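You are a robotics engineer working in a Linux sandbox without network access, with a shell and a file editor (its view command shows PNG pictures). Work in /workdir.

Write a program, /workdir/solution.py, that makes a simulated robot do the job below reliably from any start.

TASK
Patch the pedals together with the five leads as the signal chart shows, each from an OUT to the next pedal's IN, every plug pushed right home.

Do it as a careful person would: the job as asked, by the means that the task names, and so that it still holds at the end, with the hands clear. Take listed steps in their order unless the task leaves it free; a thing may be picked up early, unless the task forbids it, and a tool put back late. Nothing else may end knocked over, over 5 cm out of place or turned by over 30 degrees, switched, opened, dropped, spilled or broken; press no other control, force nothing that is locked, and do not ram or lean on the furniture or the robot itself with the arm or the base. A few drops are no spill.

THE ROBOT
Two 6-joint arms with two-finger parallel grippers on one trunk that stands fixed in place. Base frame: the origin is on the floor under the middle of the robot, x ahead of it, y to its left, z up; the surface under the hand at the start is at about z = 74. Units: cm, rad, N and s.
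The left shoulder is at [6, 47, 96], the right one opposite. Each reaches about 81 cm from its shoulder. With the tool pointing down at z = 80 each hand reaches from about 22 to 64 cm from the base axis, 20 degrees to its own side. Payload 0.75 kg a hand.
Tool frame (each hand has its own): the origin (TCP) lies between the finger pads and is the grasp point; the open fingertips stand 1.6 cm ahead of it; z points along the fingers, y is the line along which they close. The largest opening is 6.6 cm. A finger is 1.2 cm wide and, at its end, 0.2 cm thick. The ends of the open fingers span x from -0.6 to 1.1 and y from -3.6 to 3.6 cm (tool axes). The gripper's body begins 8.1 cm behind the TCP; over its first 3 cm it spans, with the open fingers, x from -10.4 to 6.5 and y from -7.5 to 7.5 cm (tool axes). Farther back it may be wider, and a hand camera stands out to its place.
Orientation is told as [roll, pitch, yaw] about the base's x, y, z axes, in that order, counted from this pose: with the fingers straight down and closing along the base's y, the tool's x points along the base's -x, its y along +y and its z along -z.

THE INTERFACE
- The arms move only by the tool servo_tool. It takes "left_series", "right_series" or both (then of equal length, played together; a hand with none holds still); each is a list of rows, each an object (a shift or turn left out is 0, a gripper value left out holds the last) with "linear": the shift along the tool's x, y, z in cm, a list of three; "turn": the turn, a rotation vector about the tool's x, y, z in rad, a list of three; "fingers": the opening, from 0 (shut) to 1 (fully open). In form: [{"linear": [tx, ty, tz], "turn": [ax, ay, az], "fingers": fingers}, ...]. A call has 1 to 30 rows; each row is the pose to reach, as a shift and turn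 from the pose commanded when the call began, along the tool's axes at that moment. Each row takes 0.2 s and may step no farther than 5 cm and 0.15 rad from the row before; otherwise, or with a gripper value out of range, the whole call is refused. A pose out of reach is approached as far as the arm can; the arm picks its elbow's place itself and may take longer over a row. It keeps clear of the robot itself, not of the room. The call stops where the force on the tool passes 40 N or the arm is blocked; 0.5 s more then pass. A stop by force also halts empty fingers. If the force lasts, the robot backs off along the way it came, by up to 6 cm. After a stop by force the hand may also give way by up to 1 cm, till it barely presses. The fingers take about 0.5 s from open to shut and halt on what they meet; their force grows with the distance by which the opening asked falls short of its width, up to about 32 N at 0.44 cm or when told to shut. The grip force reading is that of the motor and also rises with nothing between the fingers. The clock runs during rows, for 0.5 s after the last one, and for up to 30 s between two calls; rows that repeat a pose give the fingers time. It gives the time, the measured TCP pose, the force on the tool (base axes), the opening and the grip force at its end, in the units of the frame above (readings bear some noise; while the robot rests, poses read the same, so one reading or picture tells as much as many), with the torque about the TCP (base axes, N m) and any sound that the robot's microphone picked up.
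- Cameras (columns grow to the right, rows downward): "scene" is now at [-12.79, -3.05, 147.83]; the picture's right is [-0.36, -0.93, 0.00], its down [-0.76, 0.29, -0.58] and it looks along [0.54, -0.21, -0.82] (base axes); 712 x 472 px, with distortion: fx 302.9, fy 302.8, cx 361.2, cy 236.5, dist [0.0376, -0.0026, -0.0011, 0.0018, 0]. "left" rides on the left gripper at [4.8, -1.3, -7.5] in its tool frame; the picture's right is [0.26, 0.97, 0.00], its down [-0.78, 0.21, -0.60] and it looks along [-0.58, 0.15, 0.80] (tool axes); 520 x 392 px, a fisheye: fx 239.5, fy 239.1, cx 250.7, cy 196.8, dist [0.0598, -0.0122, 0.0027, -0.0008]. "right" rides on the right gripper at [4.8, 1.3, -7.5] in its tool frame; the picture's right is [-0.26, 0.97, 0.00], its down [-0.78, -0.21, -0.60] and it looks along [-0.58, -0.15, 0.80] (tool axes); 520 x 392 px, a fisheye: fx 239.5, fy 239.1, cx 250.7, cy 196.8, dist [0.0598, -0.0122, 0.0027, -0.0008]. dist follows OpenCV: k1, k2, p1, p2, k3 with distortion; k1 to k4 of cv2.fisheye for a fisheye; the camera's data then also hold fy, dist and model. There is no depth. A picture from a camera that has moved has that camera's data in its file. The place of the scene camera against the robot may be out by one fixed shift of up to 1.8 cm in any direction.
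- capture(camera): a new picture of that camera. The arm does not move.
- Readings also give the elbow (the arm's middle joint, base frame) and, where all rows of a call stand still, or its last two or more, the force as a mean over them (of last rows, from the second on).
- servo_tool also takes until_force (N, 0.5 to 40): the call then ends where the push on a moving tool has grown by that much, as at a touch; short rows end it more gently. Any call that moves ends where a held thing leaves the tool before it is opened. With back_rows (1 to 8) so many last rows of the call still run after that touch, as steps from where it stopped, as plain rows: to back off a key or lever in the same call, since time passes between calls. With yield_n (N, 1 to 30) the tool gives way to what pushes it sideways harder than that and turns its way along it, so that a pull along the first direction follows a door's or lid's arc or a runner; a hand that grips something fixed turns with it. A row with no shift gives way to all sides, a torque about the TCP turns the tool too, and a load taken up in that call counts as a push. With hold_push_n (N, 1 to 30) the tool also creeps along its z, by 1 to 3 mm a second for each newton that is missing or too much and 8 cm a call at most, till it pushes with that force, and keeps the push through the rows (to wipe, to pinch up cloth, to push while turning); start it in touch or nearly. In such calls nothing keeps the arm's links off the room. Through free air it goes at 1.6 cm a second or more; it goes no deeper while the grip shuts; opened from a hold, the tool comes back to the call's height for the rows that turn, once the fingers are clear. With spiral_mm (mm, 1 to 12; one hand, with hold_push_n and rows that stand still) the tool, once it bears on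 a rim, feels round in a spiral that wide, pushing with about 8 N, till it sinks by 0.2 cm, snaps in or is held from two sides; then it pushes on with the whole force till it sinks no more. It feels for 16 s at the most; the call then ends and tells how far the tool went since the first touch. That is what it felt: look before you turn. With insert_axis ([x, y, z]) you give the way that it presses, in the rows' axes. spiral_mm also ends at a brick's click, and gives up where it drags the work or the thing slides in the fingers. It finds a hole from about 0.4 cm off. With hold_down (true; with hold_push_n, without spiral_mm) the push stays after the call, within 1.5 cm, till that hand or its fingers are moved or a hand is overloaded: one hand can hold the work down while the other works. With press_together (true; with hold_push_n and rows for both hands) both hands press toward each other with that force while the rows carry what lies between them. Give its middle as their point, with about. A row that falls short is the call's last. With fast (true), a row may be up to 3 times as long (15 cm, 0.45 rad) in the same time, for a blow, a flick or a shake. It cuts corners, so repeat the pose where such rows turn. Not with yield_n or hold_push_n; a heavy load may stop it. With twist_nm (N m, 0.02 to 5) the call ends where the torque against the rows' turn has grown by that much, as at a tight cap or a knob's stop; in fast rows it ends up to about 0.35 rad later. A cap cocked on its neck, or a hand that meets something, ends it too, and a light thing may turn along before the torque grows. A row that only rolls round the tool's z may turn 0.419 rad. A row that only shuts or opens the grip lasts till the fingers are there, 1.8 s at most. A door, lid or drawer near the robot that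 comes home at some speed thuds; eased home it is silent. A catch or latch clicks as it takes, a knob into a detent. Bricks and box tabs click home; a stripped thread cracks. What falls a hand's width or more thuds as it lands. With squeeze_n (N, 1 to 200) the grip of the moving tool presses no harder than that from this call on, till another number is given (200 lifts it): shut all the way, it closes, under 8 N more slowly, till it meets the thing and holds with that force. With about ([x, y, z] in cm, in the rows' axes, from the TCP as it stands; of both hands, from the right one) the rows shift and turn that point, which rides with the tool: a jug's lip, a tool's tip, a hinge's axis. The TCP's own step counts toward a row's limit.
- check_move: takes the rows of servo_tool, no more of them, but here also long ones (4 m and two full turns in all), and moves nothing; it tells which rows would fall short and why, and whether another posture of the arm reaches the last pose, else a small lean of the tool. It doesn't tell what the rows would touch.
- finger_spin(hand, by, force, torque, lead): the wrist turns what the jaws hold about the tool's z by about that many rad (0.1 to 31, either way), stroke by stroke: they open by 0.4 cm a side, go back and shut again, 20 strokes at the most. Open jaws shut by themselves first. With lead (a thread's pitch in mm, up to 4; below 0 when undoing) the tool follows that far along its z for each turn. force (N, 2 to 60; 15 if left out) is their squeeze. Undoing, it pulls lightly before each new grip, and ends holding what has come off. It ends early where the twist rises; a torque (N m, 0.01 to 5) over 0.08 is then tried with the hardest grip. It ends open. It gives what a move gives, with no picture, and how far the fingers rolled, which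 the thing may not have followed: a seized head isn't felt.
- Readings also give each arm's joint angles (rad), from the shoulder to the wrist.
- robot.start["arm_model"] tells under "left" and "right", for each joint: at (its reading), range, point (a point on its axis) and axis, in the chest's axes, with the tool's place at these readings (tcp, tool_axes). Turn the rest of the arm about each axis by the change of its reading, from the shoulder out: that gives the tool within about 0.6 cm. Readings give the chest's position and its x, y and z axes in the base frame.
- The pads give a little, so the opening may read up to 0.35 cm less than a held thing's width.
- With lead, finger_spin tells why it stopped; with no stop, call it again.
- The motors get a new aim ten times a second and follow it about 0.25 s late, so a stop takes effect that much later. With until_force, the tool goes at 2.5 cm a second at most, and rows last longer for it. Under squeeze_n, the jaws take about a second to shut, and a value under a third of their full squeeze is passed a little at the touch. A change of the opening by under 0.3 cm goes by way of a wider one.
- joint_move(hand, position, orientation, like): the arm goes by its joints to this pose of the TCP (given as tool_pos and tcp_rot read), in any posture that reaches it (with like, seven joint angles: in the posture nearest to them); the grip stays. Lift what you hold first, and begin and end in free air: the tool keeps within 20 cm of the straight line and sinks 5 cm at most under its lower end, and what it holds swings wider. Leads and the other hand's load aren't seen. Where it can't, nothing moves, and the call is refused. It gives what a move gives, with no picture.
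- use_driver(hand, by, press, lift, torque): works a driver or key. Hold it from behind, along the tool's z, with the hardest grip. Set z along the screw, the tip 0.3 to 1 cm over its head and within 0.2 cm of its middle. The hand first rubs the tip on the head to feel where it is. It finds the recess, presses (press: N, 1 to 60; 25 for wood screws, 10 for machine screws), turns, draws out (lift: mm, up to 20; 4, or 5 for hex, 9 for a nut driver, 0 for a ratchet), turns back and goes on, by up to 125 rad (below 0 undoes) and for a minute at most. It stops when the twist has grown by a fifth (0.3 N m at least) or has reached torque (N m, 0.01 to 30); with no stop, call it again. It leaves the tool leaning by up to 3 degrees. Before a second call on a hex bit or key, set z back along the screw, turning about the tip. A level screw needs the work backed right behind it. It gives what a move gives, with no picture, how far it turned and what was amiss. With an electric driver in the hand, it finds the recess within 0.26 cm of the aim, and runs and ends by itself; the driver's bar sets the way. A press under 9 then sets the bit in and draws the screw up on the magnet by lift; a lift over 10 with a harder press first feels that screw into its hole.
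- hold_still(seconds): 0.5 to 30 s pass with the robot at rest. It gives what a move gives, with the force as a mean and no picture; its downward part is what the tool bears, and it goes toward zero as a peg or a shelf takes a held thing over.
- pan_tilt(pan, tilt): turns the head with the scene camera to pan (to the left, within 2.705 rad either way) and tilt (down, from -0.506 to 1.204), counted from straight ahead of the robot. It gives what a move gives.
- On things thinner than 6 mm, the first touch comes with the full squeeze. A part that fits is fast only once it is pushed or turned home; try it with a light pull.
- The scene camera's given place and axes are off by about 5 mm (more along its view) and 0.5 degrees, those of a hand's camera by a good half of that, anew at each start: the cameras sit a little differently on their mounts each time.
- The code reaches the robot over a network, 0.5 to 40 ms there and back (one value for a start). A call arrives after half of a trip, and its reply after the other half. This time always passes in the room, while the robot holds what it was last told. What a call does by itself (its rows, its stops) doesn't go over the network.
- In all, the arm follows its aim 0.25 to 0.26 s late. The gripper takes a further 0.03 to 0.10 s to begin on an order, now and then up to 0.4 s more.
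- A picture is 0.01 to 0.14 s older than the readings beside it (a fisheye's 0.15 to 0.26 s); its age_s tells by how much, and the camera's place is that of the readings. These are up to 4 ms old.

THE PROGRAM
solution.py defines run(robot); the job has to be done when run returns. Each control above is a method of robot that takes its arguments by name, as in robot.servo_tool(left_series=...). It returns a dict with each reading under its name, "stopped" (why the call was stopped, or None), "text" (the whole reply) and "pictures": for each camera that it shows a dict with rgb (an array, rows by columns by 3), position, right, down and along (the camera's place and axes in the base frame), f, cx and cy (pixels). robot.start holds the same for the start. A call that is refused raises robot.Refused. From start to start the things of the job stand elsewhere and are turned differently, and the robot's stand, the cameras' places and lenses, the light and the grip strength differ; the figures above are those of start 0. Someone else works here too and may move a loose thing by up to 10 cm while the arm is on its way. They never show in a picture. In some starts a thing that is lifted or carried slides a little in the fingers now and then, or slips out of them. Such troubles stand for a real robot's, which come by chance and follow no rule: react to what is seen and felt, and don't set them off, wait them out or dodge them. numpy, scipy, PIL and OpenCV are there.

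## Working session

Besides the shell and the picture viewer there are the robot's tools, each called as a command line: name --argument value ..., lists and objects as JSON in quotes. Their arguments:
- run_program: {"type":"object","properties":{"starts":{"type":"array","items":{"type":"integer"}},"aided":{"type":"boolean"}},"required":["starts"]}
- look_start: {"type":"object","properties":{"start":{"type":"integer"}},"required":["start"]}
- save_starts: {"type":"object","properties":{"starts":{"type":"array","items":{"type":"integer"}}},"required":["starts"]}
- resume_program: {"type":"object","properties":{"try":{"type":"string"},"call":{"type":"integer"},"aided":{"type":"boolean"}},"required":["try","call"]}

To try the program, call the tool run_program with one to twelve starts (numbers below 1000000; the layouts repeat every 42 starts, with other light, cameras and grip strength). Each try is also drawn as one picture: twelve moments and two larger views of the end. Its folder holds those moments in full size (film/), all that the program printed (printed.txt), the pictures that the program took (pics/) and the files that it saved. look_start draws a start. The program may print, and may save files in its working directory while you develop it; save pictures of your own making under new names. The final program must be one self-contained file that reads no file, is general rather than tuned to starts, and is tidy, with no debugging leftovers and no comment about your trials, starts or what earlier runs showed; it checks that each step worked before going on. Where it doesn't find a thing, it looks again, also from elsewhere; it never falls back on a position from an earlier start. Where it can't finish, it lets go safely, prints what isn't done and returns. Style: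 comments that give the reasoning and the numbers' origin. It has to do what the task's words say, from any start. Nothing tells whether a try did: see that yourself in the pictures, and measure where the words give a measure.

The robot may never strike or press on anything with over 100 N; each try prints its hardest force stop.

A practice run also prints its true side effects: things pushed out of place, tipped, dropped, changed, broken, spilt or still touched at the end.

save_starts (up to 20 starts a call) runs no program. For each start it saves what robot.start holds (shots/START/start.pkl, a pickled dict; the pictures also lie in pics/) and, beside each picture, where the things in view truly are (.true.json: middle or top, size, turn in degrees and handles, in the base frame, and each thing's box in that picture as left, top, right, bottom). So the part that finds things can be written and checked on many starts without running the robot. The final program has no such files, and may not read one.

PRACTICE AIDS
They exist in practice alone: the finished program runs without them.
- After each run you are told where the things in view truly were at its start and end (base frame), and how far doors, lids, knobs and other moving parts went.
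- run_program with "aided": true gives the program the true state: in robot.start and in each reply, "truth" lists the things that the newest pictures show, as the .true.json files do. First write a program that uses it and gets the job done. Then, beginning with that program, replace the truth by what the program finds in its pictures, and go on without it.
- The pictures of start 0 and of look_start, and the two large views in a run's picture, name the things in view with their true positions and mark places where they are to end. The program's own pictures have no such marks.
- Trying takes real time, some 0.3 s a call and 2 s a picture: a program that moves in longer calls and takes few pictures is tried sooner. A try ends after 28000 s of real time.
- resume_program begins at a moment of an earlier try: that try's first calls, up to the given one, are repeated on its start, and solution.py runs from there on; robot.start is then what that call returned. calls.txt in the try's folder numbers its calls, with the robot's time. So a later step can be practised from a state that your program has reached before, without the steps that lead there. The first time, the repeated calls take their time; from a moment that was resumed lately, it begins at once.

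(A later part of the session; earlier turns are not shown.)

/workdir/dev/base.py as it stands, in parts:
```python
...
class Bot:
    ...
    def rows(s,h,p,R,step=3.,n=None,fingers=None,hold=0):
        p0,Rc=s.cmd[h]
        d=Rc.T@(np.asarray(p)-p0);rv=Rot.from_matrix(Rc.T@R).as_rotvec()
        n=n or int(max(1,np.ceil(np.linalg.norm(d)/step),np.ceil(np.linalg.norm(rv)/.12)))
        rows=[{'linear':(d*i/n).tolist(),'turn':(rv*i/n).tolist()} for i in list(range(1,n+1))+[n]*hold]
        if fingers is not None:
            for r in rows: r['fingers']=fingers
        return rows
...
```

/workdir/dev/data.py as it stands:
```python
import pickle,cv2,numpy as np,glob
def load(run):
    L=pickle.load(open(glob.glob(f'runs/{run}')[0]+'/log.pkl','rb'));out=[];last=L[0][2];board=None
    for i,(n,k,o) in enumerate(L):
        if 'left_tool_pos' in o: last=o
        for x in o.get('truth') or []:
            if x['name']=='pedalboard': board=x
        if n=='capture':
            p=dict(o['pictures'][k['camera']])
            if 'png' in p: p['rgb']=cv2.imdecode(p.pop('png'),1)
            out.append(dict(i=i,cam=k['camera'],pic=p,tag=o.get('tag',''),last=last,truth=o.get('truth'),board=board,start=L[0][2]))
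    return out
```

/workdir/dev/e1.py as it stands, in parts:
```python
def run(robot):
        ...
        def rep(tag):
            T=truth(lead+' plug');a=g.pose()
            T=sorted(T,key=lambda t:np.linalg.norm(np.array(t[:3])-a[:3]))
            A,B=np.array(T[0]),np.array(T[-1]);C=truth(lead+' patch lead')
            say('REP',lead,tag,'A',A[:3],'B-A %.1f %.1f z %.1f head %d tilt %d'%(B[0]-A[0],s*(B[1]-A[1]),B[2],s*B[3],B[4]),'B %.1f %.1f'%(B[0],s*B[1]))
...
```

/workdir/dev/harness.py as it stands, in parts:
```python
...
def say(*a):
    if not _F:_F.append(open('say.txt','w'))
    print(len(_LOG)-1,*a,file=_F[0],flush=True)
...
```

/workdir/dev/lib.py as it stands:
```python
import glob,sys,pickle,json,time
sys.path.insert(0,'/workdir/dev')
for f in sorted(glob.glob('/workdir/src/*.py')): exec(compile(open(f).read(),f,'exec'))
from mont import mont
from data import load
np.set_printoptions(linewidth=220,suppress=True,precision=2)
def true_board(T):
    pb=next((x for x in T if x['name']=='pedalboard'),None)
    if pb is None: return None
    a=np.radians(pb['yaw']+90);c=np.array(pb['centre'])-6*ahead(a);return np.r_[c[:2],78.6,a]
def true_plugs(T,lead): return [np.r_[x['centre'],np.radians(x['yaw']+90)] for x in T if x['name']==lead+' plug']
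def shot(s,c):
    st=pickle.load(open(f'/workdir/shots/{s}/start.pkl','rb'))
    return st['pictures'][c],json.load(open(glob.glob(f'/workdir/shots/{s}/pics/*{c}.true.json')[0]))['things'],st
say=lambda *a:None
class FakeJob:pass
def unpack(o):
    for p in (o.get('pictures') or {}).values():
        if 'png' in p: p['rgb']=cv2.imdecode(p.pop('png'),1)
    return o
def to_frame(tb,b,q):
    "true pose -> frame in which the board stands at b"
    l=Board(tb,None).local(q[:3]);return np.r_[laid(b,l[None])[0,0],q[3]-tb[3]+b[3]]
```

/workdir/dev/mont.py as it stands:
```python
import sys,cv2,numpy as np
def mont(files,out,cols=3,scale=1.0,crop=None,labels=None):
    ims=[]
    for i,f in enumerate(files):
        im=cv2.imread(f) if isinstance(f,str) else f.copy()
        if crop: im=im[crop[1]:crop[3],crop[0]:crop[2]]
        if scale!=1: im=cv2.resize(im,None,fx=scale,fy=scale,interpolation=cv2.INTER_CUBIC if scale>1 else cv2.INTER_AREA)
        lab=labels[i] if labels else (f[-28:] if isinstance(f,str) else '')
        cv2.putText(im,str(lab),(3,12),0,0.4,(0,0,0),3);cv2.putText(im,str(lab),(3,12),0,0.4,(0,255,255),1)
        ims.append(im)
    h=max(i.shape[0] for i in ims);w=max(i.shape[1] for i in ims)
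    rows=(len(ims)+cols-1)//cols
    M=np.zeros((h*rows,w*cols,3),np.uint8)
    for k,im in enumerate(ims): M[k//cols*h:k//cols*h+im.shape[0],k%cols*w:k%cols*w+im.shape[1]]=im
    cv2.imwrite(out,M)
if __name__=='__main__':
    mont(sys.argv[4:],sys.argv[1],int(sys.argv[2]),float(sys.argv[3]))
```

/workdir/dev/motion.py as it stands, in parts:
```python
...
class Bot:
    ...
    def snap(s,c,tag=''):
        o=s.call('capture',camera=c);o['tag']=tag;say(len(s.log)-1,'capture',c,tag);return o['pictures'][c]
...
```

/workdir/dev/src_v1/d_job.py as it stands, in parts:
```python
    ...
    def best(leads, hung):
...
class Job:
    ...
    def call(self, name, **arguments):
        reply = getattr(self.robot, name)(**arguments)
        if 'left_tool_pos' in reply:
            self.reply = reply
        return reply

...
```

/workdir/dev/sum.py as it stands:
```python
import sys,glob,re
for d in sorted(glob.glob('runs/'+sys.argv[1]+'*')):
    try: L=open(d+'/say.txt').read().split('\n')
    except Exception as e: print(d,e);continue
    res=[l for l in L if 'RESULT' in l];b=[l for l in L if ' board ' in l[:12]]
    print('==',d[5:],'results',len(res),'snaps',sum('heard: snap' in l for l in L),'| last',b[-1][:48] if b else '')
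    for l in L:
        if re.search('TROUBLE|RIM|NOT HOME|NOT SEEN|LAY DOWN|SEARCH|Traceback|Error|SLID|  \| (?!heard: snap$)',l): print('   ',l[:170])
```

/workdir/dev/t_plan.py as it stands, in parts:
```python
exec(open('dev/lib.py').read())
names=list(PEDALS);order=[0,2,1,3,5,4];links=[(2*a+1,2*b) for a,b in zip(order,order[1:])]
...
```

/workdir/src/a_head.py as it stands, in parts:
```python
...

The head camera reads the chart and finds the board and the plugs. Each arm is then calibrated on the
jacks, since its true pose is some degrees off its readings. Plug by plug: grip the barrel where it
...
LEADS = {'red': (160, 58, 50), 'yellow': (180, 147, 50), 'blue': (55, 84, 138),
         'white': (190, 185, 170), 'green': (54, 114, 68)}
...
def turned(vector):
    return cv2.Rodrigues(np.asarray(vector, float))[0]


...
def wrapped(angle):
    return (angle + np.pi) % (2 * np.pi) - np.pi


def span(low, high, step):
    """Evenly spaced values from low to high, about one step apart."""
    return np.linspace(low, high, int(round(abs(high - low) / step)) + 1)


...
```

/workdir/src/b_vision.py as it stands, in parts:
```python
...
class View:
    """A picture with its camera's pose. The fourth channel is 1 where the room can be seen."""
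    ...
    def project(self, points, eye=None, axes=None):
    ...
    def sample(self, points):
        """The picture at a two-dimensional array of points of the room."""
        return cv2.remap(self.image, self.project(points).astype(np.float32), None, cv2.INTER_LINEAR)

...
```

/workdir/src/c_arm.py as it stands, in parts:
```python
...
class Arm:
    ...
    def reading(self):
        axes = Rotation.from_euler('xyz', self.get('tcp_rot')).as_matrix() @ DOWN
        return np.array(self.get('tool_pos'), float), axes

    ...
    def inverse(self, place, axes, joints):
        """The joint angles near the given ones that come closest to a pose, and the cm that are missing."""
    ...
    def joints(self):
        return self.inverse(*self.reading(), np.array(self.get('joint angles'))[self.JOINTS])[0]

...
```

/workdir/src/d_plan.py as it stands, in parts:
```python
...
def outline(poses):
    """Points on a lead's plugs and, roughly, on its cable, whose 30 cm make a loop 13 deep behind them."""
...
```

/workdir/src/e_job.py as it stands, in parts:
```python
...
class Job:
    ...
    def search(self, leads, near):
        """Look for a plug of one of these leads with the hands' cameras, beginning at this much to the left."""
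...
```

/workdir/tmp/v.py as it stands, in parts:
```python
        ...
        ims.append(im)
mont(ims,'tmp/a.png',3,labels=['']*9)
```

```bash
cd /workdir; python3 dev/sum.py 017 | sed 's/the force on the tool passed its limit.*/FORCE/' | cut -c1-150
```

```text
== 017_start109 results 10 snaps 10 | last 465 board 0.94 [-0.  0.  0.  0.] [(54.7, -1.9, 7
    63      | stopped in row 4 (left hand): FORCE
    238      | stopped in row 3 (left hand): FORCE
    283      | stopped in row 4 (right hand): FORCE
    372      | stopped in row 4 (right hand): FORCE
    414      | stopped in row 4 (right hand): FORCE
== 017_start111 results 10 snaps 10 | last 454 board 0.94 [ 0.13 -0.03  0.    0.  ] [(55.4,
    66      | stopped in row 4 (right hand): FORCE
    108      | stopped in row 4 (right hand): FORCE
== 017_start120 results 10 snaps 9 | last 478 board 0.93 [ 1.26 -0.14  0.    0.01] [(50.3,
    412      | stopped in row 4 (left hand): FORCE
    416 NOT HOME red 4 2.025
    427      | stopped in row 2 (left hand): FORCE
    487 NOT HOME red 4 2.65
== 017_start121 results 10 snaps 10 | last 479 board 0.93 [ 0.4   0.07  0.   -0.01] [(54.8,
    69      | stopped in row 4 (left hand): FORCE
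    111      | stopped in row 4 (left hand): FORCE
    151      | stopped in row 4 (left hand): FORCE
    194      | stopped in row 3 (left hand): FORCE
    369      | stopped in row 4 (right hand): FORCE
    387 LAY DOWN green [ 39.6  -14.01  74.65  -0.02]
    390 TROUBLE the green plug lay awkwardly
    473      | stopped in row 4 (right hand): FORCE
== 017_start124 results 2 snaps 2 | last 277 board 0.95 [-0.01  0.    0.   -0.  ] [(56.0,
    67      | stopped in row 4 (left hand): FORCE
    127 TROUBLE the fingers shut to 0.04 cm on the blue plug
    134 TROUBLE the blue plug is not where it seemed to be
    140 TROUBLE the red plug is not where it seemed to be
    145      | stopped in row 13 (left hand): the arm was blocked; the commanded pose is now the measured one
    146 TROUBLE the left arm was stopped: stopped in row 13 (left hand): the arm was blocked; the commanded pose is now the measured one
    153 TROUBLE the red plug is not where it seemed to be
    173 LAY DOWN white [39.23 -4.67 74.65 -0.05]
    176 TROUBLE the white plug has slid in the fingers
    177      | stopped in row 9 (left hand): the arm was blocked; the commanded pose is now the measured one
    177 TROUBLE the left arm was stopped: stopped in row 9 (left hand): the arm was blocked; the commanded pose is now the measured one
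    185 TROUBLE the red plug is not where it seemed to be
    201 TROUBLE the fingers shut to 0.47 cm on the blue plug
    241      | stopped in row 3 (right hand): FORCE
    245 NOT HOME white 4 2.65
    247 TROUBLE the fingers shut to 0.0 cm on the white plug
    252      | stopped in row 6 (left hand): FORCE
    253 TROUBLE the left arm was stopped: stopped in row 6 (left hand): FORCE
    271 LAY DOWN green [ 40.75 -15.24  74.65  -0.05]
    274 TROUBLE the jacks are no longer where they were
    281 TROUBLE the white plug is not where it seemed to be
    283      | stopped in row 7 (left hand): FORCE
    283 TROUBLE the left arm was stopped: stopped in row 7 (left hand): FORCE
== 017_start128 results 3 snaps 3 | last 331 board 0.95 [-0.    0.02  0.   -0.  ] [(57.2,
    90 LAY DOWN white [ 44.03 -13.38  74.65   0.28]
    93 TROUBLE the white plug has slid in the fingers
    111 LAY DOWN white [ 44.03 -13.44  74.65   0.27]
    114 TROUBLE the white plug has slid in the fingers
    174 LAY DOWN blue [36.08  0.4  74.65 -0.  ]
    178 TROUBLE the blue plug lay awkwardly
    230 TROUBLE the blue plug is not where it seemed to be
    235 TROUBLE the blue plug is not where it seemed to be
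    240 SEARCH 7.0 0.0 ['blue']
    252 TROUBLE the fingers shut to 0.0 cm on the blue plug
    262 TROUBLE the blue plug moved as the fingers came near
    268 TROUBLE the blue plug is not where it seemed to be
    272 SEARCH 7.0 0.0 ['blue']
    284 TROUBLE the fingers shut to 0.0 cm on the blue plug
    288 SEARCH 7.0 0.0 ['blue']
    293      | stopped in row 7 (left hand): FORCE
    294 TROUBLE the left arm was stopped: stopped in row 7 (left hand): FORCE
    298 SEARCH 7.0 0.0 ['blue']
    310 TROUBLE the fingers shut to 0.01 cm on the blue plug
    314 SEARCH 7.0 0.0 ['blue']
    322 TROUBLE the blue plug moved as the fingers came near
    328 TROUBLE the blue plug is not where it seemed to be
    333 SEARCH 7.0 0.0 ['blue']
    346 LAY DOWN blue [44.1   3.56 74.65 -0.26]
    349 TROUBLE the blue plug lay awkwardly/workdir/dev/sum.py:8: SyntaxWarning: invalid escape sequence '\|'
  if re.search('TROUBLE|RIM|NOT HOME|NOT SEEN|LAY DOWN|SEARCH|Traceback|Error|SLID|  \| (?!heard: snap$)',l): print('   ',l[:170])
```

View /workdir/runs/017_start124/film.png

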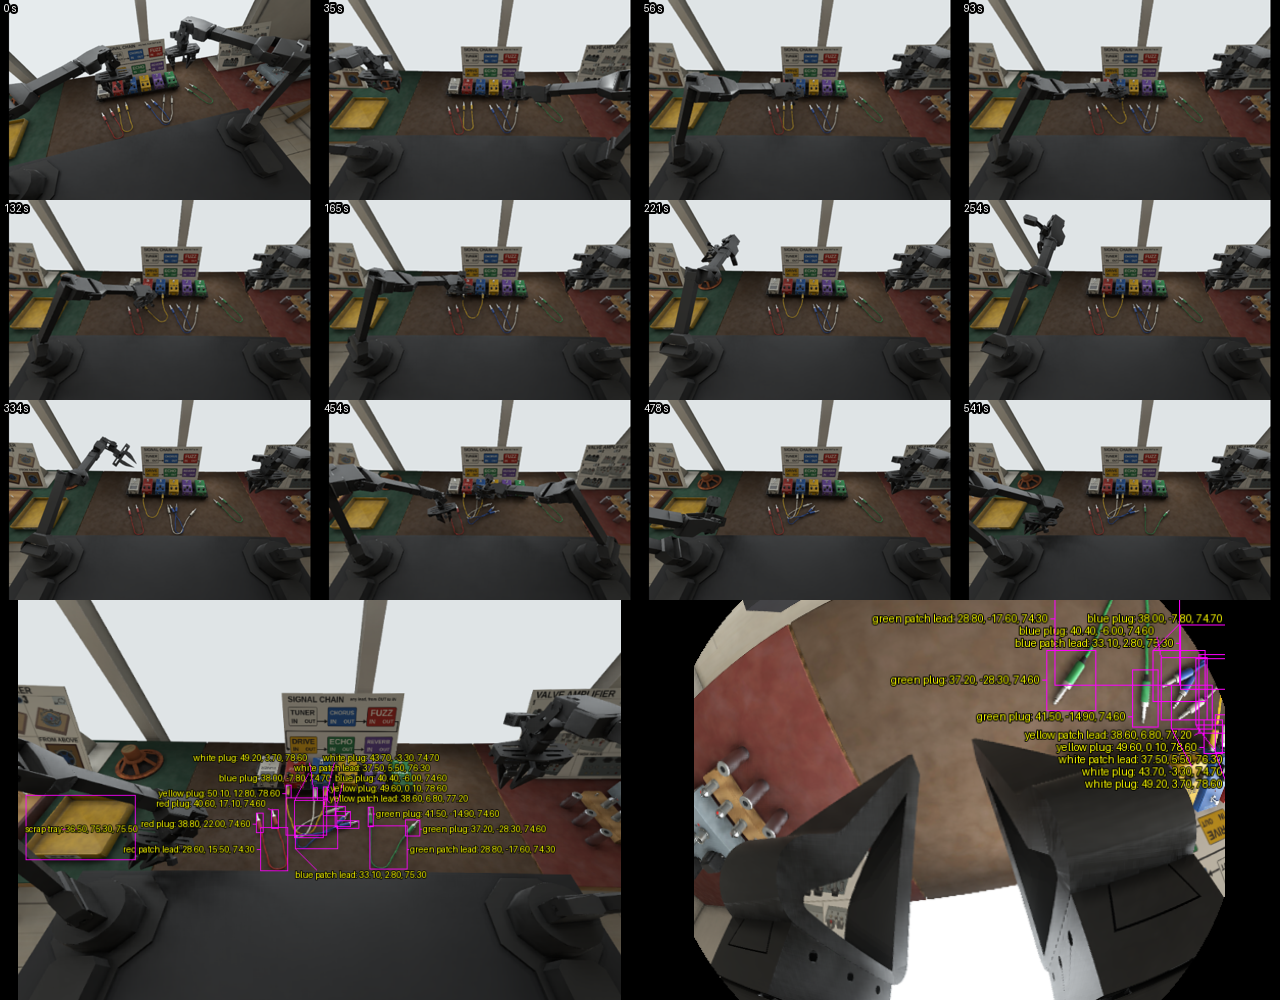

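```bash
cd /workdir && sed -i "s/re.search('TROUBLE/re.search(r'TROUBLE/" dev/sum.py; cat > dev/show.sh <<'E'
# run first last [width]
awk -v a=$2 -v b=$3 '$1>=a && $1<=b' runs/$1/say.txt | grep -v " seen " | sed 's/the force on the tool passed its limit.*/FORCE/' | cut -c1-${4:-200}
E
sh dev/show.sh 017_start124 112 140 215
```

```text
113 left to [46.8 12.5 86.8] err [-0.1  -0.13 -0.07] rot [-0.2  0.5 -0.1] dq [ 0.  3. -6. 11.  5. -7.] way [ 1 -1  1  1  1  1] c [ 1.  0. -1. -2.  1.  1.] w [ 3. 19.  7.  2.  6.  4.] F [ 14. -12.  -5.] 
114   rings [0, 1, 3, 4] [2, 5] moved [-0.14 -0.04  0.    0.01]
114   seat 2 [ 0.13 -0.15  0.   -0.01  0.  ] 0.64 TRUE d 3.05 l -0.02 v 0.00 yaw 0 tilt 90
114 RESULT yellow 2
115 left to [ 33.  44. 100.] err [ 0.12  0.06 -0.31] rot [-0.9  0.3 -0.1] dq [-14.   9.   2.  16.  -7. -20.] way [-1 -1  1  1  1 -1] c [ 15.  -6.  -5. -19.   6.  20.] w [ 2. 19.  6.  2.  6.  2.] F [11. -2. -0.] 
116 board 0.95 [-0.    0.01  0.   -0.  ] [(56.0, -2.9, 78.5, -2.0, 0)]
116 plan 3.1 blue 0 3 landing [39.7  -5.29 74.65 -0.92]
116 choose [(5.8, 'left', array([ 18.,  -9., -10.]))]
117 left to [38.3 -6.8 83.5] err [-1.58  2.48  7.25] rot [6.4 2.  1.2] dq [  12. -173.  367.  -11. -178.   89.] way [ 1  1 -1 -1  1 -1] c [   1.  108. -158.   -6.  122.  -53.] w [ 1. 31. 12.  2.  7.  6.] F [ 4. -7. 
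118   hover [39.76 -6.31 74.65  0.37] 0.88
120 left to [38.3 -6.7 77.7] err [-0.31  0.97 -1.24] rot [ 5.  1. -1.] dq [  4.  63. -88. -10. 102. -47.] way [-1  1  1 -1 -1  1] c [   1.   67. -115.   -6.   67.  -29.] w [ 2. 23. 12.  2.  7.  6.] F [  5. -13.   4.
122   low [41.03 -8.56 74.65  0.21] 0.76 grip -1.5 2.5 0.0
123 left to [39.5 -8.7 77.5] err [ 0.44 -0.43  4.65] rot [-1.8 -2.4 -1.1] dq [  3.  -2.   8. -19.  15. -21.] way [-1  1 -1  1 -1 -1] c [  -1.   67. -116.    2.   65.  -22.] w [ 2. 24. 12.  7.  7.  2.] F [-6. 10. -2.
124 left to [39.5 -8.7 77. ] err [ 0.5  -0.91  6.04] rot [-3.6 -2.3 -0.5] dq [  1.  -2. -20.  -4.  26. -16.] way [-1  1 -1  1 -1  1] c [  -1.   67. -116.    2.   65.  -22.] w [ 2. 24. 12.  7.  7.  2.] F [  4. -11.  
125   touch 7.13 usual 0.12
127 TROUBLE the fingers shut to 0.04 cm on the blue plug
129 left to [ 33.  44. 100.] err [21.88 10.83  1.73] rot [ 28.1  68.5 -68.5] dq [  -2. -208.  463.  246.  -13.  325.] way [-1  1 -1 -1  1 -1] c [   4.  234. -412. -199.   72. -272.] w [ 2. 31. 12.  7.  7.  6.] F [ 2
130 board 0.95 [-0.    0.01  0.   -0.  ] [(56.0, -2.9, 78.5, -2.0, 0)]
130 plan 5.3 blue 1 3 landing [39.7  -5.29 74.65 -0.92]
130 choose [(7.7, 'left', array([ 25., -17.,  -0.]))]
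132 left to [38.5 -8.4 83.8] err [16.12 58.51 15.78] rot [ 51.3  71.2 -80.1] dq [ -943.   -84.  -178.  -400.  1097. -2872.] way [ 1  1  1 -1 -1  1] c [ 763.  303. -282.  161. -780. 2036.] w [ 5. 31. 12.  2.  7.  6.]
133   hover [ 37.97 -10.88  74.65  -0.08] 0.0
134 TROUBLE the blue plug is not where it seemed to be
135 left to [ 33.  44. 100.] err [25.34  5.9  -1.45] rot [ 34.   48.1 -67.8] dq [  108.  1359. -1774.  -971.   767. -1555.] way [-1 -1  1  1 -1  1] c [ 702.  -84. -205.  568. -971. 2207.] w [ 5. 31. 12.  7.  7.  6.]
136 board 0.95 [-0.    0.01  0.    0.  ] [(56.0, -2.9, 78.5, -2.0, 0)]
136 plan 6.4 red 1 4 landing [40.78 18.08 74.65  0.83]
136 choose [(1.2, 'left', array([ 25.,   0., -10.]))]
138 left to [38.4 16.2 83.4] err [17.04 48.06 35.23] rot [ 54.4  97.6 -63.3] dq [ -905.   437. -1548.  -912.  1074. -3556.] way [ 1  1  1 -1 -1  1] c [ 1440.  -151.  -127.  1040. -1892.  2702.] w [ 5. 19. 12.  2.  7
139   hover [37.54 14.29 74.65  0.03] 0.0
140 TROUBLE the red plug is not where it seemed to be
```

```bash
cd /workdir && cat >> dev/lib.py <<'E'
def replay(run,i):
    "a Job with calibrated arms as at call i"
    L=pickle.load(open(f'/workdir/runs/{run}/log.pkl','rb'))
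    class R: start=unpack(L[0][2])
    J=Job(R)
    import re
    for l in open(f'/workdir/runs/{run}/say.txt'):
        if ' calibrated ' in l and int(l.split()[0])<=i:
            a=J.arms[0 if 'left' in l else 1];v=[np.array(x.split(),float) for x in re.findall(r'\[(.*?)\]',l)]
            a.joint_error,a.base_error,a.camera_shift=np.radians(v[0]),v[1],v[2]
    J.reply=next(o for n,k,o in L[i::-1] if 'left_tool_pos' in o)
    return J,L
def noted(L,i):
    o=unpack(L[i][2]);p=list(o['pictures'].values())[0];v=View(p);n=o['notes'][0];v.eye,v.axes=n['eye'],n['axes']
    if 'mask' in n: v.image[...,3]=np.unpackbits(n['mask']).reshape(v.image.shape[:2])
    return v,n
def strip(run,idx,out='tmp/a.png',cols=3,scale=.9,crop=None):
    L=pickle.load(open(f'/workdir/runs/{run}/log.pkl','rb'));ims=[];lab=[]
    for i in idx:
        if L[i][0]!='capture': continue
        v,n=noted(L,i);im=v.lens['rgb'][...,::-1].copy()
        if n['tag']=='scene': im=cv2.resize(im[180:311,270:444],(520,392),interpolation=cv2.INTER_CUBIC)
        ims.append(im);lab.append(f"{i} {n['tag']}")
    mont(ims,out,cols,scale,crop,labels=lab)
E
python3 - <<'E'
exec(open('dev/lib.py').read())
J,L=replay('017_start124',115);a=J.arms[0]
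print(a.limits.T, a.zero)
p,R=a.reading()
n,k,o=L[117];rows=k['left_series'];print(len(rows),o['time']-L[115][2]['time'],o['left_joint angles'],o['left_tool_pos'],o['left_elbow'])
q=a.joints()
for r in rows[::2]+rows[-1:]:
    P=p+R@r['linear'];A=R@turned(r['turn']);q,m=a.inverse(P,A,q);print(P,q,round(m,2),np.linalg.norm(P-20*A[:,2]-a.pivots[1]).round(1))
print(o['text'][:300])
E
```

```text
[[-3.05 -1.82  0.03 -3.05 -1.83 -3.05]
 [ 3.05  1.22  3.11  3.05  2.2   3.05]] [0.95 0.51 1.07 0.   1.57 0.95]
21 10.0 [1.133, 1.049, 0.0, 0.398, -0.36, 1.646, 1.541] [37.63, -3.97, 90.78] [18.45, 20.67, 105.96]
[34.3  41.07 98.25] [ 0.22 -0.2   2.05 -0.02  1.28  0.27] 0.0 36.3
[35.28 33.51 97.15] [ 0.46 -0.12  2.01 -0.04  1.18  0.57] 0.0 37.3
[36.04 26.02 95.9 ] [ 0.65  0.    1.92 -0.09  1.1   0.84] 0.0 39.5
[36.75 18.57 94.65] [ 0.81  0.16  1.77 -0.15  1.07  1.08] 0.0 42.9
[37.37 11.25 93.41] [ 0.93  0.34  1.55 -0.21  1.09  1.29] 0.0 47.2
[38.04  3.92 92.19] [ 1.02  0.55  1.26 -0.27  1.16  1.45] 0.0 52.3
[38.67 -3.32 90.97] [ 1.1   0.84  0.8  -0.32  1.34  1.56] 0.0 57.9
[38.51 -5.96 91.75] [ 1.13  1.07  0.33 -0.34  1.58  1.56] 0.0 60.4
[37.87 -4.64 91.56] [ 1.13  1.07  0.33 -0.34  1.65  1.54] 0.0 60.4
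[37.67 -4.24 91.52] [ 1.13  1.07  0.33 -0.34  1.67  1.53] 0.0 60.4
[37.63 -4.16 91.51] [ 1.13  1.07  0.33 -0.34  1.68  1.53] 0.0 60.4
[37.63 -4.16 91.51] [ 1.13  1.07  0.33 -0.34  1.68  1.53] 0.0 60.4
time: 193.6
left_tool_pos: [37.63, -3.97, 90.78]
left_tcp_rot: [-0.047, -0.36, 0.454]
left_force: [3.8, -7.0, -0.5]
left_moment: [-0.33, -0.3, -0.07]
left_opening: 3.04
left_finger_force: 0.1
left_joint angles: [1.133, 1.049, 0.0, 0.398, -0.36, 1.646, 1.541]
left_elbow: [18.45, 20.67, 105.96]
right_
```

```bash
cd /workdir && sh dev/show.sh 017_start128 80 135 190 | grep -v -E "(left|right) to|push"; python3 - <<'E'
exec(open('dev/lib.py').read())
strip('017_start128',range(72,112),cols=4,scale=.7)
E
```

```text
86   touch 0.11 usual 0.07
88   held 1.18 [ 0.15 -0.04  0.    0.    0.  ] 0.67 nod -0.08 [(48.1, -7.2, 74.7, 19.0, 91), (50.3, -20.8, 78.6, -2.0, 91)]
90   in hand [ 2.1  -0.01  0.   -0.01 -0.38] 0.53
90 LAY DOWN white [ 44.03 -13.38  74.65   0.28]
93 TROUBLE the white plug has slid in the fingers
95 board 0.95 [ 0.    0.01  0.   -0.  ] [(57.2, 0.3, 78.5, -1.0, 0)]
95 choose [(0.9, 'right', array([25.,  0., 10.]))]
97   hover [ 44.01 -13.06  74.65   0.28] 0.84
101   low [ 44.06 -13.01  74.65   0.27] 0.82 grip -1.5 2.5 0.0
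107   touch 0.08 usual 0.07
109   held 1.18 [ 0.03 -0.04  0.    0.    0.  ] 0.74 nod -0.01 [(42.8, -12.1, 74.7, 15.0, 90), (50.3, -20.8, 78.6, -2.0, 91)]
111   in hand [ 1.9   0.01  0.   -0.02 -0.38] 0.53
111 LAY DOWN white [ 44.03 -13.44  74.65   0.27]
114 TROUBLE the white plug has slid in the fingers
116 board 0.95 [ 0.    0.01  0.   -0.  ] [(57.2, 0.3, 78.5, -1.0, 0)]
116 choose [(0.9, 'right', array([25.,  0., 10.]))]
118   hover [ 44.05 -12.99  74.65   0.32] 0.83
122   low [ 44.13 -12.99  74.65   0.31] 0.79 grip -1.5 2.5 0.0
128   touch 0.07 usual 0.07
130   held 1.22 [ 0.2  -0.07  0.   -0.01  0.  ] 0.71 nod -0.06 [(42.8, -12.3, 74.7, 19.0, 86), (50.3, -20.8, 78.6, -1.0, 91)]
132   in hand [-0.1   0.01  0.    0.   -0.08] 0.49
132   rings [2, 3, 4, 5] [] moved [-0.04  0.04  0.   -0.  ]
134   in hand [-0.12  0.01  0.    0.   -0.08] 0.63
134   rings [2, 3, 7] [] moved [0.02 0.03 0.   0.  ]
```

View /workdir/tmp/a.png

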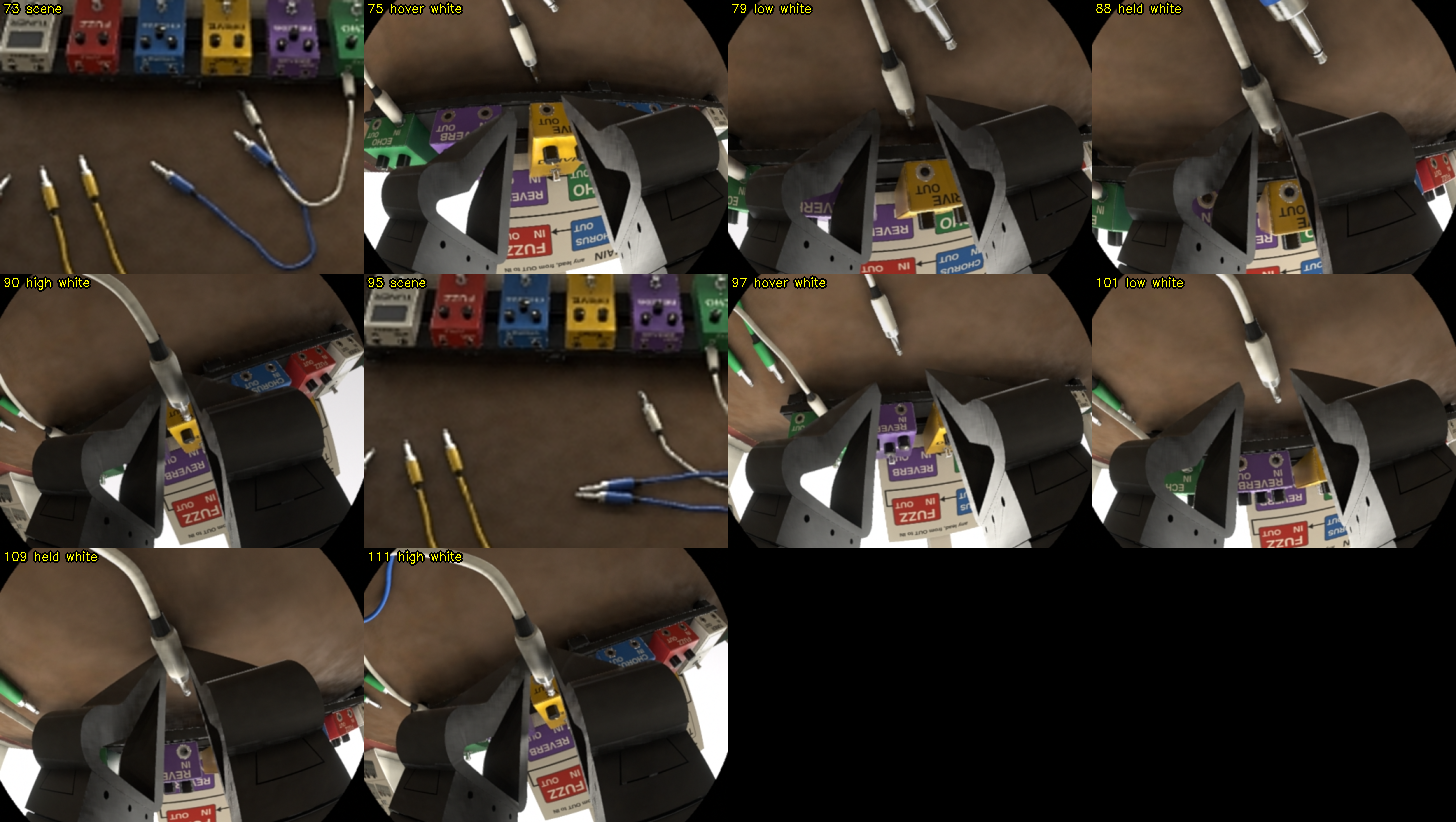

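```bash
cd /workdir && sh dev/show.sh 017_start128 160 290 170 | grep -v -E "(left|right) to|push|rings|board|in hand" | head -60; python3 - <<'E'
exec(open('dev/lib.py').read())
strip('017_start128',[162,164,173,180,182,186,194,226,229,234,238,240,243,247,256,257,261],cols=4,scale=.7)
E
```

```text
160 plan 2.7 blue 1 3 landing [36.88 -0.77 74.65 -0.77]
160 choose [(102.0, 'left', array([ 11.,   0., -10.]))]
160 choose [(0.0, 'right', array([18.,  0.]))]
160 choose [(0.0, 'left', array([18., -0.]))]
162   hover [25.04 -4.26 74.65  2.4 ] 0.84
166   low [24.99 -4.24 74.65  2.4 ] 0.85 grip -1.5 2.5 0.0
172   touch 0.16 usual 0.07
174   held 1.19 [ 0.08 -0.06  0.   -0.03  0.  ] 0.85 nod 0.02 [(24.3, -3.0, 74.8, -43.0, 91), (28.0, -0.7, 74.6, -77.0, 90)]
174 LAY DOWN blue [36.08  0.4  74.65 -0.  ]
178 TROUBLE the blue plug lay awkwardly
180 plan 2.2 blue 1 3 landing [39.07  0.66 74.65 -0.69]
180 choose [(0.3, 'left', array([18.,  0., -0.]))]
182   hover [29.06  3.5  74.65  1.88] 0.78
186   low [29.04  3.52 74.65  1.88] 0.77 grip -1.5 2.5 0.0
193   touch 0.38 usual 0.60
195   held 1.18 [0.12 0.03 0.   0.01 0.  ] 0.75 nod 0.02 [(33.3, 3.8, 74.7, 228.0, 85), (28.4, 4.3, 74.7, -72.0, 90)]
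203   aim 0 0 [-0.61  0.03 -0.09] TRUE d -0.71 l 0.08 v 0.04 yaw 1 tilt 91
220      | heard: snap
225   seat 3 [ 0.1  -0.09  0.    0.01  0.  ] 0.66 TRUE d 2.99 l 0.05 v 0.00 yaw 1 tilt 90
225 RESULT blue 3
227 choose [(3.4, 'left', array([ 25.,   0., -20.]))]
229   hover [43.21 -4.39 74.65 -0.87] 0.43
230 TROUBLE the blue plug is not where it seemed to be
232 choose [(14.5, 'left', array([  4.,   0., -30.]))]
232 choose [(5.1, 'left', array([-3.,  9.]))]
232 choose [(1.8, 'right', array([25., 20.]))]
234   hover [46.22 11.14 74.65 -3.28] 0.46
235 TROUBLE the blue plug is not where it seemed to be
240 SEARCH 7.0 0.0 ['blue']
241 choose [(3.6, 'left', array([ 25.,   0., -20.]))]
243   hover [41.62 -0.27 74.65 -1.85] 0.59
247   low [41.32  3.33 74.65 -2.12] 0.57 grip -1.5 2.5 0.0
250   touch 1.49 usual 0.38
252 TROUBLE the fingers shut to 0.0 cm on the blue plug
255 choose [(3.8, 'left', array([ 18.,   0., -30.]))]
257   hover [40.83  3.37 74.65 -1.99] 0.51
262 TROUBLE the blue plug moved as the fingers came near
265 choose [(3.4, 'left', array([ 25.,   0., -20.]))]
267   hover [42.71  0.33 74.65 -1.34] 0.36
268 TROUBLE the blue plug is not where it seemed to be
272 SEARCH 7.0 0.0 ['blue']
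273 choose [(8.9, 'left', array([ 25.,  -9., -20.]))]
275   hover [50.    9.18 74.65  0.28] 0.52
279   low [49.75  9.98 74.65  0.21] 0.61 grip -1.5 2.5 0.0
282   touch 1.66 usual 0.38
284 TROUBLE the fingers shut to 0.0 cm on the blue plug
288 SEARCH 7.0 0.0 ['blue']
289 choose [(6.5, 'left', array([ 18.,  -9., -30.]))]
```

```bash
cd /workdir && cat > dev/stat.py <<'E'
import sys,glob,re,numpy as np
np.set_printoptions(suppress=True,precision=2,linewidth=200)
aim=[];seat=[];snap=[];hand=[]
for d in sorted(sum([glob.glob('runs/'+p+'*') for p in sys.argv[1:]],[])):
    L=open(d+'/say.txt').read().split('\n');P=[];sn=None
    for l in L:
        w=l.split()
        if len(w)<2: continue
        m=re.search(r'TRUE d (\S+) l (\S+) v (\S+) yaw (\S+) tilt (\S+)',l);t=[float(x) for x in m.groups()] if m else None
        if w[1]=='aim':
            v=[float(x) for x in re.findall(r'\[(.*?)\]',l)[0].split()];aim.append(v+t);P=[];sn=None
        if w[1]=='push':
            P.append((int(w[0]),float(w[2]),float(w[4]),t[0],np.linalg.norm([float(x) for x in re.findall(r'\[(.*?)\]',l)[2].split()])))
            if sn and len(P)>1 and P[-2][0]==sn: snap.append((P[-2][1],P[-2][2],P[-1][2]-P[-2][2],P[-1][3]-P[-2][3],P[-2][4],P[-1][4],len(P)))
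        if 'heard: snap' in l: sn=int(w[0])
        if w[1]=='seat':
            v=[float(x) for x in re.findall(r'\[(.*?)\]',l)[0].split()];s=float(l.split(']')[1].split()[0]);seat.append((v[0],v[1],s,t[0]))
        if w[1]=='in':
            v=[float(x) for x in re.findall(r'\[(.*?)\]',l)[0].split()];hand.append((v[0],v[4],float(w[-1])))
def q(n,A,names):
    A=np.array(A);print(n,len(A))
    for k,x in enumerate(names): print('  %-10s'%x,np.percentile(A[:,k],(0,5,25,50,75,95,100)))
q('aim',aim,'d l v Td Tl Tv yaw tilt'.split());q('snap',snap,'force depth gain truegain F0 F1 calls'.split());q('seat',seat,'along left score true'.split());q('hand',hand,'along nod score'.split())
E
python3 dev/stat.py 017; sh dev/show.sh 017_start120 398 432 150 | grep -v -E "(left|right) to"
```

```text
aim 46
  d          [-0.71 -0.61 -0.54 -0.52 -0.47 -0.43 -0.36]
  l          [-0.13 -0.1  -0.04  0.    0.07  0.12  0.17]
  v          [-0.16 -0.1  -0.04 -0.01  0.03  0.1   0.13]
  Td         [-1.09 -0.85 -0.74 -0.61 -0.54 -0.38 -0.3 ]
  Tl         [-0.2  -0.18 -0.1  -0.03  0.05  0.15  0.21]
  Tv         [-0.2  -0.17  0.    0.06  0.1   0.23  0.34]
  yaw        [-2.   -1.    0.    0.    0.75  2.    2.  ]
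  tilt       [86. 89. 90. 90. 90. 91. 93.]
snap 44
  force      [ 6.   8.   8.  10.  10.  11.7 12. ]
  depth      [2.86 2.94 3.02 3.1  3.2  3.36 3.44]
  gain       [-0.02 -0.01  0.01  0.06  0.14  0.2   0.51]
  truegain   [-0.33 -0.15  0.    0.    0.1   0.11  0.2 ]
  F0         [18.14 24.76 28.17 30.19 33.01 36.67 39.86]
  F1         [ 1.73  2.42  6.52 32.09 36.03 37.99 40.62]
  calls      [13.   14.   15.   16.   17.   17.85 24.  ]
seat 88
  along      [-0.97 -0.09  0.1   0.13  0.15  0.2   0.23]
  left       [-0.18 -0.12 -0.08 -0.03  0.03  0.07  0.11]
  score      [0.62 0.65 0.72 0.77 0.81 0.82 0.83]
  true       [1.9  2.8  2.9  2.99 3.02 3.1  3.2 ]
hand 96
  along      [-0.15 -0.09 -0.03  0.    0.03  0.12  2.1 ]
  nod        [-0.38 -0.07 -0.03 -0.01  0.    0.01  0.02]
  score      [0.42 0.51 0.61 0.66 0.72 0.77 0.8 ]
398   push 0 depth 0.10 off [ 0.04 -0.06] rot [-0.  -0.1 -0.1] [-13.  14.   2.] TRUE d 0.10 l 0.00 v 0.00 yaw 0 tilt 90
399   push 0 depth 0.28 off [-0.02 -0.07] rot [-0.   0.1 -0.2] [-14.  14.   3.] TRUE d 0.30 l 0.00 v 0.00 yaw 0 tilt 90
400   push 0 depth 0.45 off [-0.04 -0.07] rot [-0.   0.1 -0.1] [-10.  10.   2.] TRUE d 0.50 l -0.10 v 0.00 yaw 0 tilt 90
401   push 0 depth 0.63 off [-0.07 -0.07] rot [-0.1  0.1 -0. ] [-14.  13.   3.] TRUE d 0.70 l -0.10 v 0.00 yaw 0 tilt 90
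402   push 0 depth 0.90 off [-0.07 -0.07] rot [0.1 0.3 0.1] [-15.  12.   3.] TRUE d 0.90 l -0.04 v 0.00 yaw 1 tilt 90
403   push 0 depth 1.05 off [-0.11 -0.05] rot [0.3 0.6 0.2] [-16.  16.   4.] TRUE d 1.10 l -0.04 v 0.00 yaw 1 tilt 90
404   push 0 depth 1.10 off [-0.13 -0.06] rot [0.3 0.8 0.2] [-17.  16.   4.] TRUE d 1.10 l -0.04 v 0.00 yaw 1 tilt 90
405   push 2 depth 1.29 off [-0.15 -0.08] rot [0.1 0.5 0.5] [-9.  6.  3.] TRUE d 1.30 l -0.04 v 0.00 yaw 1 tilt 90
406   push 2 depth 1.36 off [-0.13 -0.1 ] rot [0.  0.4 0.4] [-16.  13.   4.] TRUE d 1.40 l -0.04 v 0.00 yaw 1 tilt 90
407   push 4 depth 1.70 off [-0.11 -0.1 ] rot [0.1 0.3 0.3] [-7.  2.  4.] TRUE d 1.70 l -0.04 v 0.00 yaw 1 tilt 90
408   push 4 depth 1.76 off [-0.16 -0.08] rot [0.1 0.6 0.4] [-24.  20.   5.] TRUE d 1.80 l -0.04 v 0.00 yaw 1 tilt 90
409   push 6 depth 1.77 off [-0.16 -0.08] rot [0.1 0.6 0.6] [-15.   7.   4.] TRUE d 1.80 l -0.04 v 0.00 yaw 1 tilt 90
410   push 8 depth 1.81 off [-0.19 -0.08] rot [0.2 0.8 0.9] [-16.   6.   5.] TRUE d 1.80 l 0.02 v 0.00 yaw 2 tilt 90
411   push 10 depth 1.84 off [-0.19 -0.09] rot [0.1 0.8 1.1] [-32.  19.   7.] TRUE d 1.90 l -0.08 v 0.00 yaw 2 tilt 90
412      | stopped in row 4 (left hand): FORCE
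412   push 12 depth 1.95 off [-0.16 -0.03] rot [0.3 0.9 1.3] [-3.  2.  3.] TRUE d 1.90 l 0.02 v 0.06 yaw 2 tilt 89
416   rings [] [2, 3, 4, 5] moved [-0.11  0.11  0.    0.  ]
416   seat 4 [-0.97 -0.04  0.    0.    0.  ] 0.8 TRUE d 1.90 l -0.10 v 0.00 yaw 0 tilt 90
416 NOT HOME red 4 2.025
419   held 1.18 [-0.08  0.03  0.    0.01  0.  ] 0.61 nod -0.03 [(26.0, 13.6, 74.7, 82.0, 90), (42.2, -4.0, 78.6, 2.0, 90)]
420   push 0 depth 1.95 off [-0.23 -0.02] rot [-0.2  0.1 -0.3] [-16.  15.   3.] TRUE d 1.90 l -0.04 v -0.06 yaw 1 tilt 91
421   push 2 depth 1.96 off [-0.23 -0.03] rot [ 0.1  0.4 -0.4] [-10.   7.   4.] TRUE d 1.90 l -0.04 v -0.06 yaw 1 tilt 91
422   push 4 depth 1.98 off [-0.26 -0.03] rot [-0.1  0.5 -0.1] [-18.  14.   5.] TRUE d 1.90 l -0.04 v -0.06 yaw 1 tilt 91
423   push 6 depth 2.02 off [-0.26 -0.06] rot [ 0.1  0.4 -0.1] [-15.   7.   5.] TRUE d 1.90 l -0.04 v -0.06 yaw 1 tilt 91
424   push 8 depth 2.07 off [-0.27 -0.07] rot [-0.1  0.3 -0. ] [-26.  17.   5.] TRUE d 2.00 l -0.04 v -0.06 yaw 1 tilt 91
425   push 10 depth 2.13 off [-0.24 -0.1 ] rot [0.  0.2 0. ] [-26.  16.   3.] TRUE d 2.00 l -0.04 v -0.16 yaw 1 tilt 91
426   push 12 depth 2.58 off [-0.23 -0.03] rot [-0.2 -0.1  0.6] [-31.  18.   4.] TRUE d 2.40 l -0.04 v 0.00 yaw 1 tilt 90
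427      | stopped in row 2 (left hand): FORCE
427   push 12 depth 2.68 off [-0.23  0.04] rot [-0.3  0.2  1. ] [ 3. -3.  4.] TRUE d 2.40 l 0.02 v 0.00 yaw 2 tilt 90
431   rings [] [2, 3, 4, 5] moved [ 0.07  0.07  0.   -0.  ]
431   seat 4 [-0.32 -0.18  0.    0.01  0.  ] 0.75 TRUE d 2.40 l -0.04 v 0.00 yaw 1 tilt 90
431 RESULT red 4
```

View /workdir/tmp/a.png

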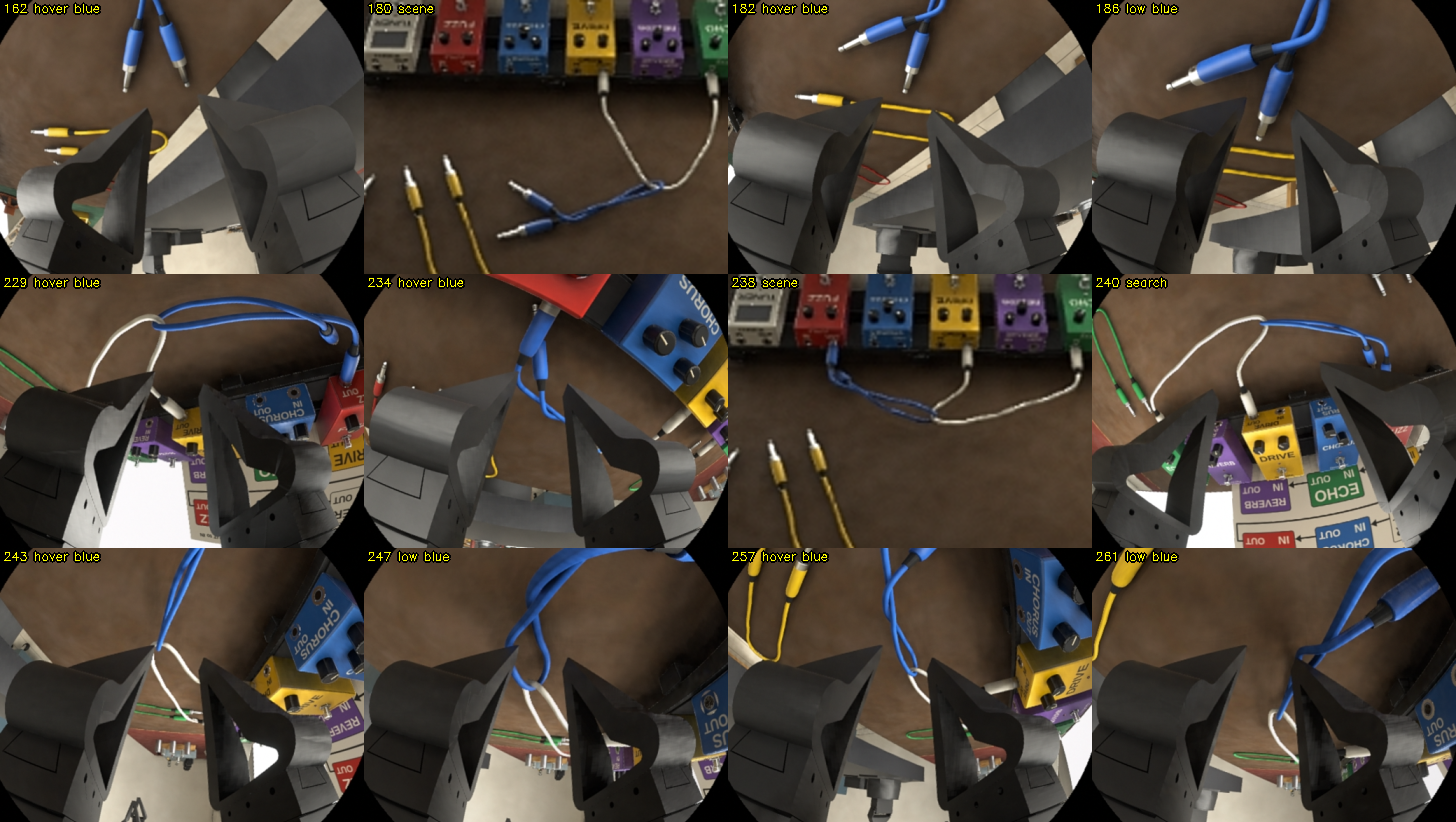

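```bash
cd /workdir && python3 - <<'E'
exec(open('dev/lib.py').read())
ims=[];lab=[]
for s in range(42):
    pic,T,st=shot(s,'scene')
    P={l:[np.r_[p[:3],wrapped(2*p[3])/2] for p in true_plugs(T,l)] for l in LEADS}
    Z={l:next(x['centre'][2] for x in T if x['name']==l+' patch lead') for l in LEADS}
    for a,b in itertools.combinations(LEADS,2):
        A,B=outline(P[a]),outline(P[b]);D=np.linalg.norm(A[:,None]-B,axis=-1)
        if D.min()<.5:
            print(s,a,b,Z[a],Z[b],end=' ; ')
            c=(A.mean(0)+B.mean(0))/2;best=None
            for cam in ('left','right','scene'):
                v=View(st['pictures'][cam]);x,y=np.meshgrid(span(c[0]+13,c[0]-13,.1),span(c[1]+13,c[1]-13,.1),indexing='ij')
                pts=np.dstack([x,y,0*x+74.3]);uv=v.project(pts).astype(np.float32);cov=v.sample(pts)[...,3].mean()*(.8 if cam=='scene' else 1)
                if best is None or cov>best[0]: best=cov,cv2.remap(v.lens['rgb'],uv,None,cv2.INTER_CUBIC)
            ims.append(np.clip(best[1][...,::-1]*1.4,0,255).astype(np.uint8));lab.append(f'{s} {a} {b}')
mont(ims,'tmp/a.png',5,1,labels=lab)
E
```

```text
1 blue white 74.5 74.4 ; 2 blue white 74.4 74.5 ; 4 blue white 74.4 74.5 ; 6 white green 74.5 74.4 ; 7 blue white 74.4 74.6 ; 11 blue white 74.3 74.5 ; 12 yellow blue 74.5 74.3 ; 16 white green 74.3 74.3 ; 17 blue white 74.3 74.5 ; 20 blue white 74.5 74.7 ; 25 red yellow 74.4 74.3 ; 25 blue white 74.5 74.5 ; 31 blue white 74.7 74.3 ; 33 red yellow 74.5 74.4 ; 36 red yellow 74.3 74.3 ; 39 blue white 74.5 74.4 ; 40 blue white 74.4 74.5 ; 
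```

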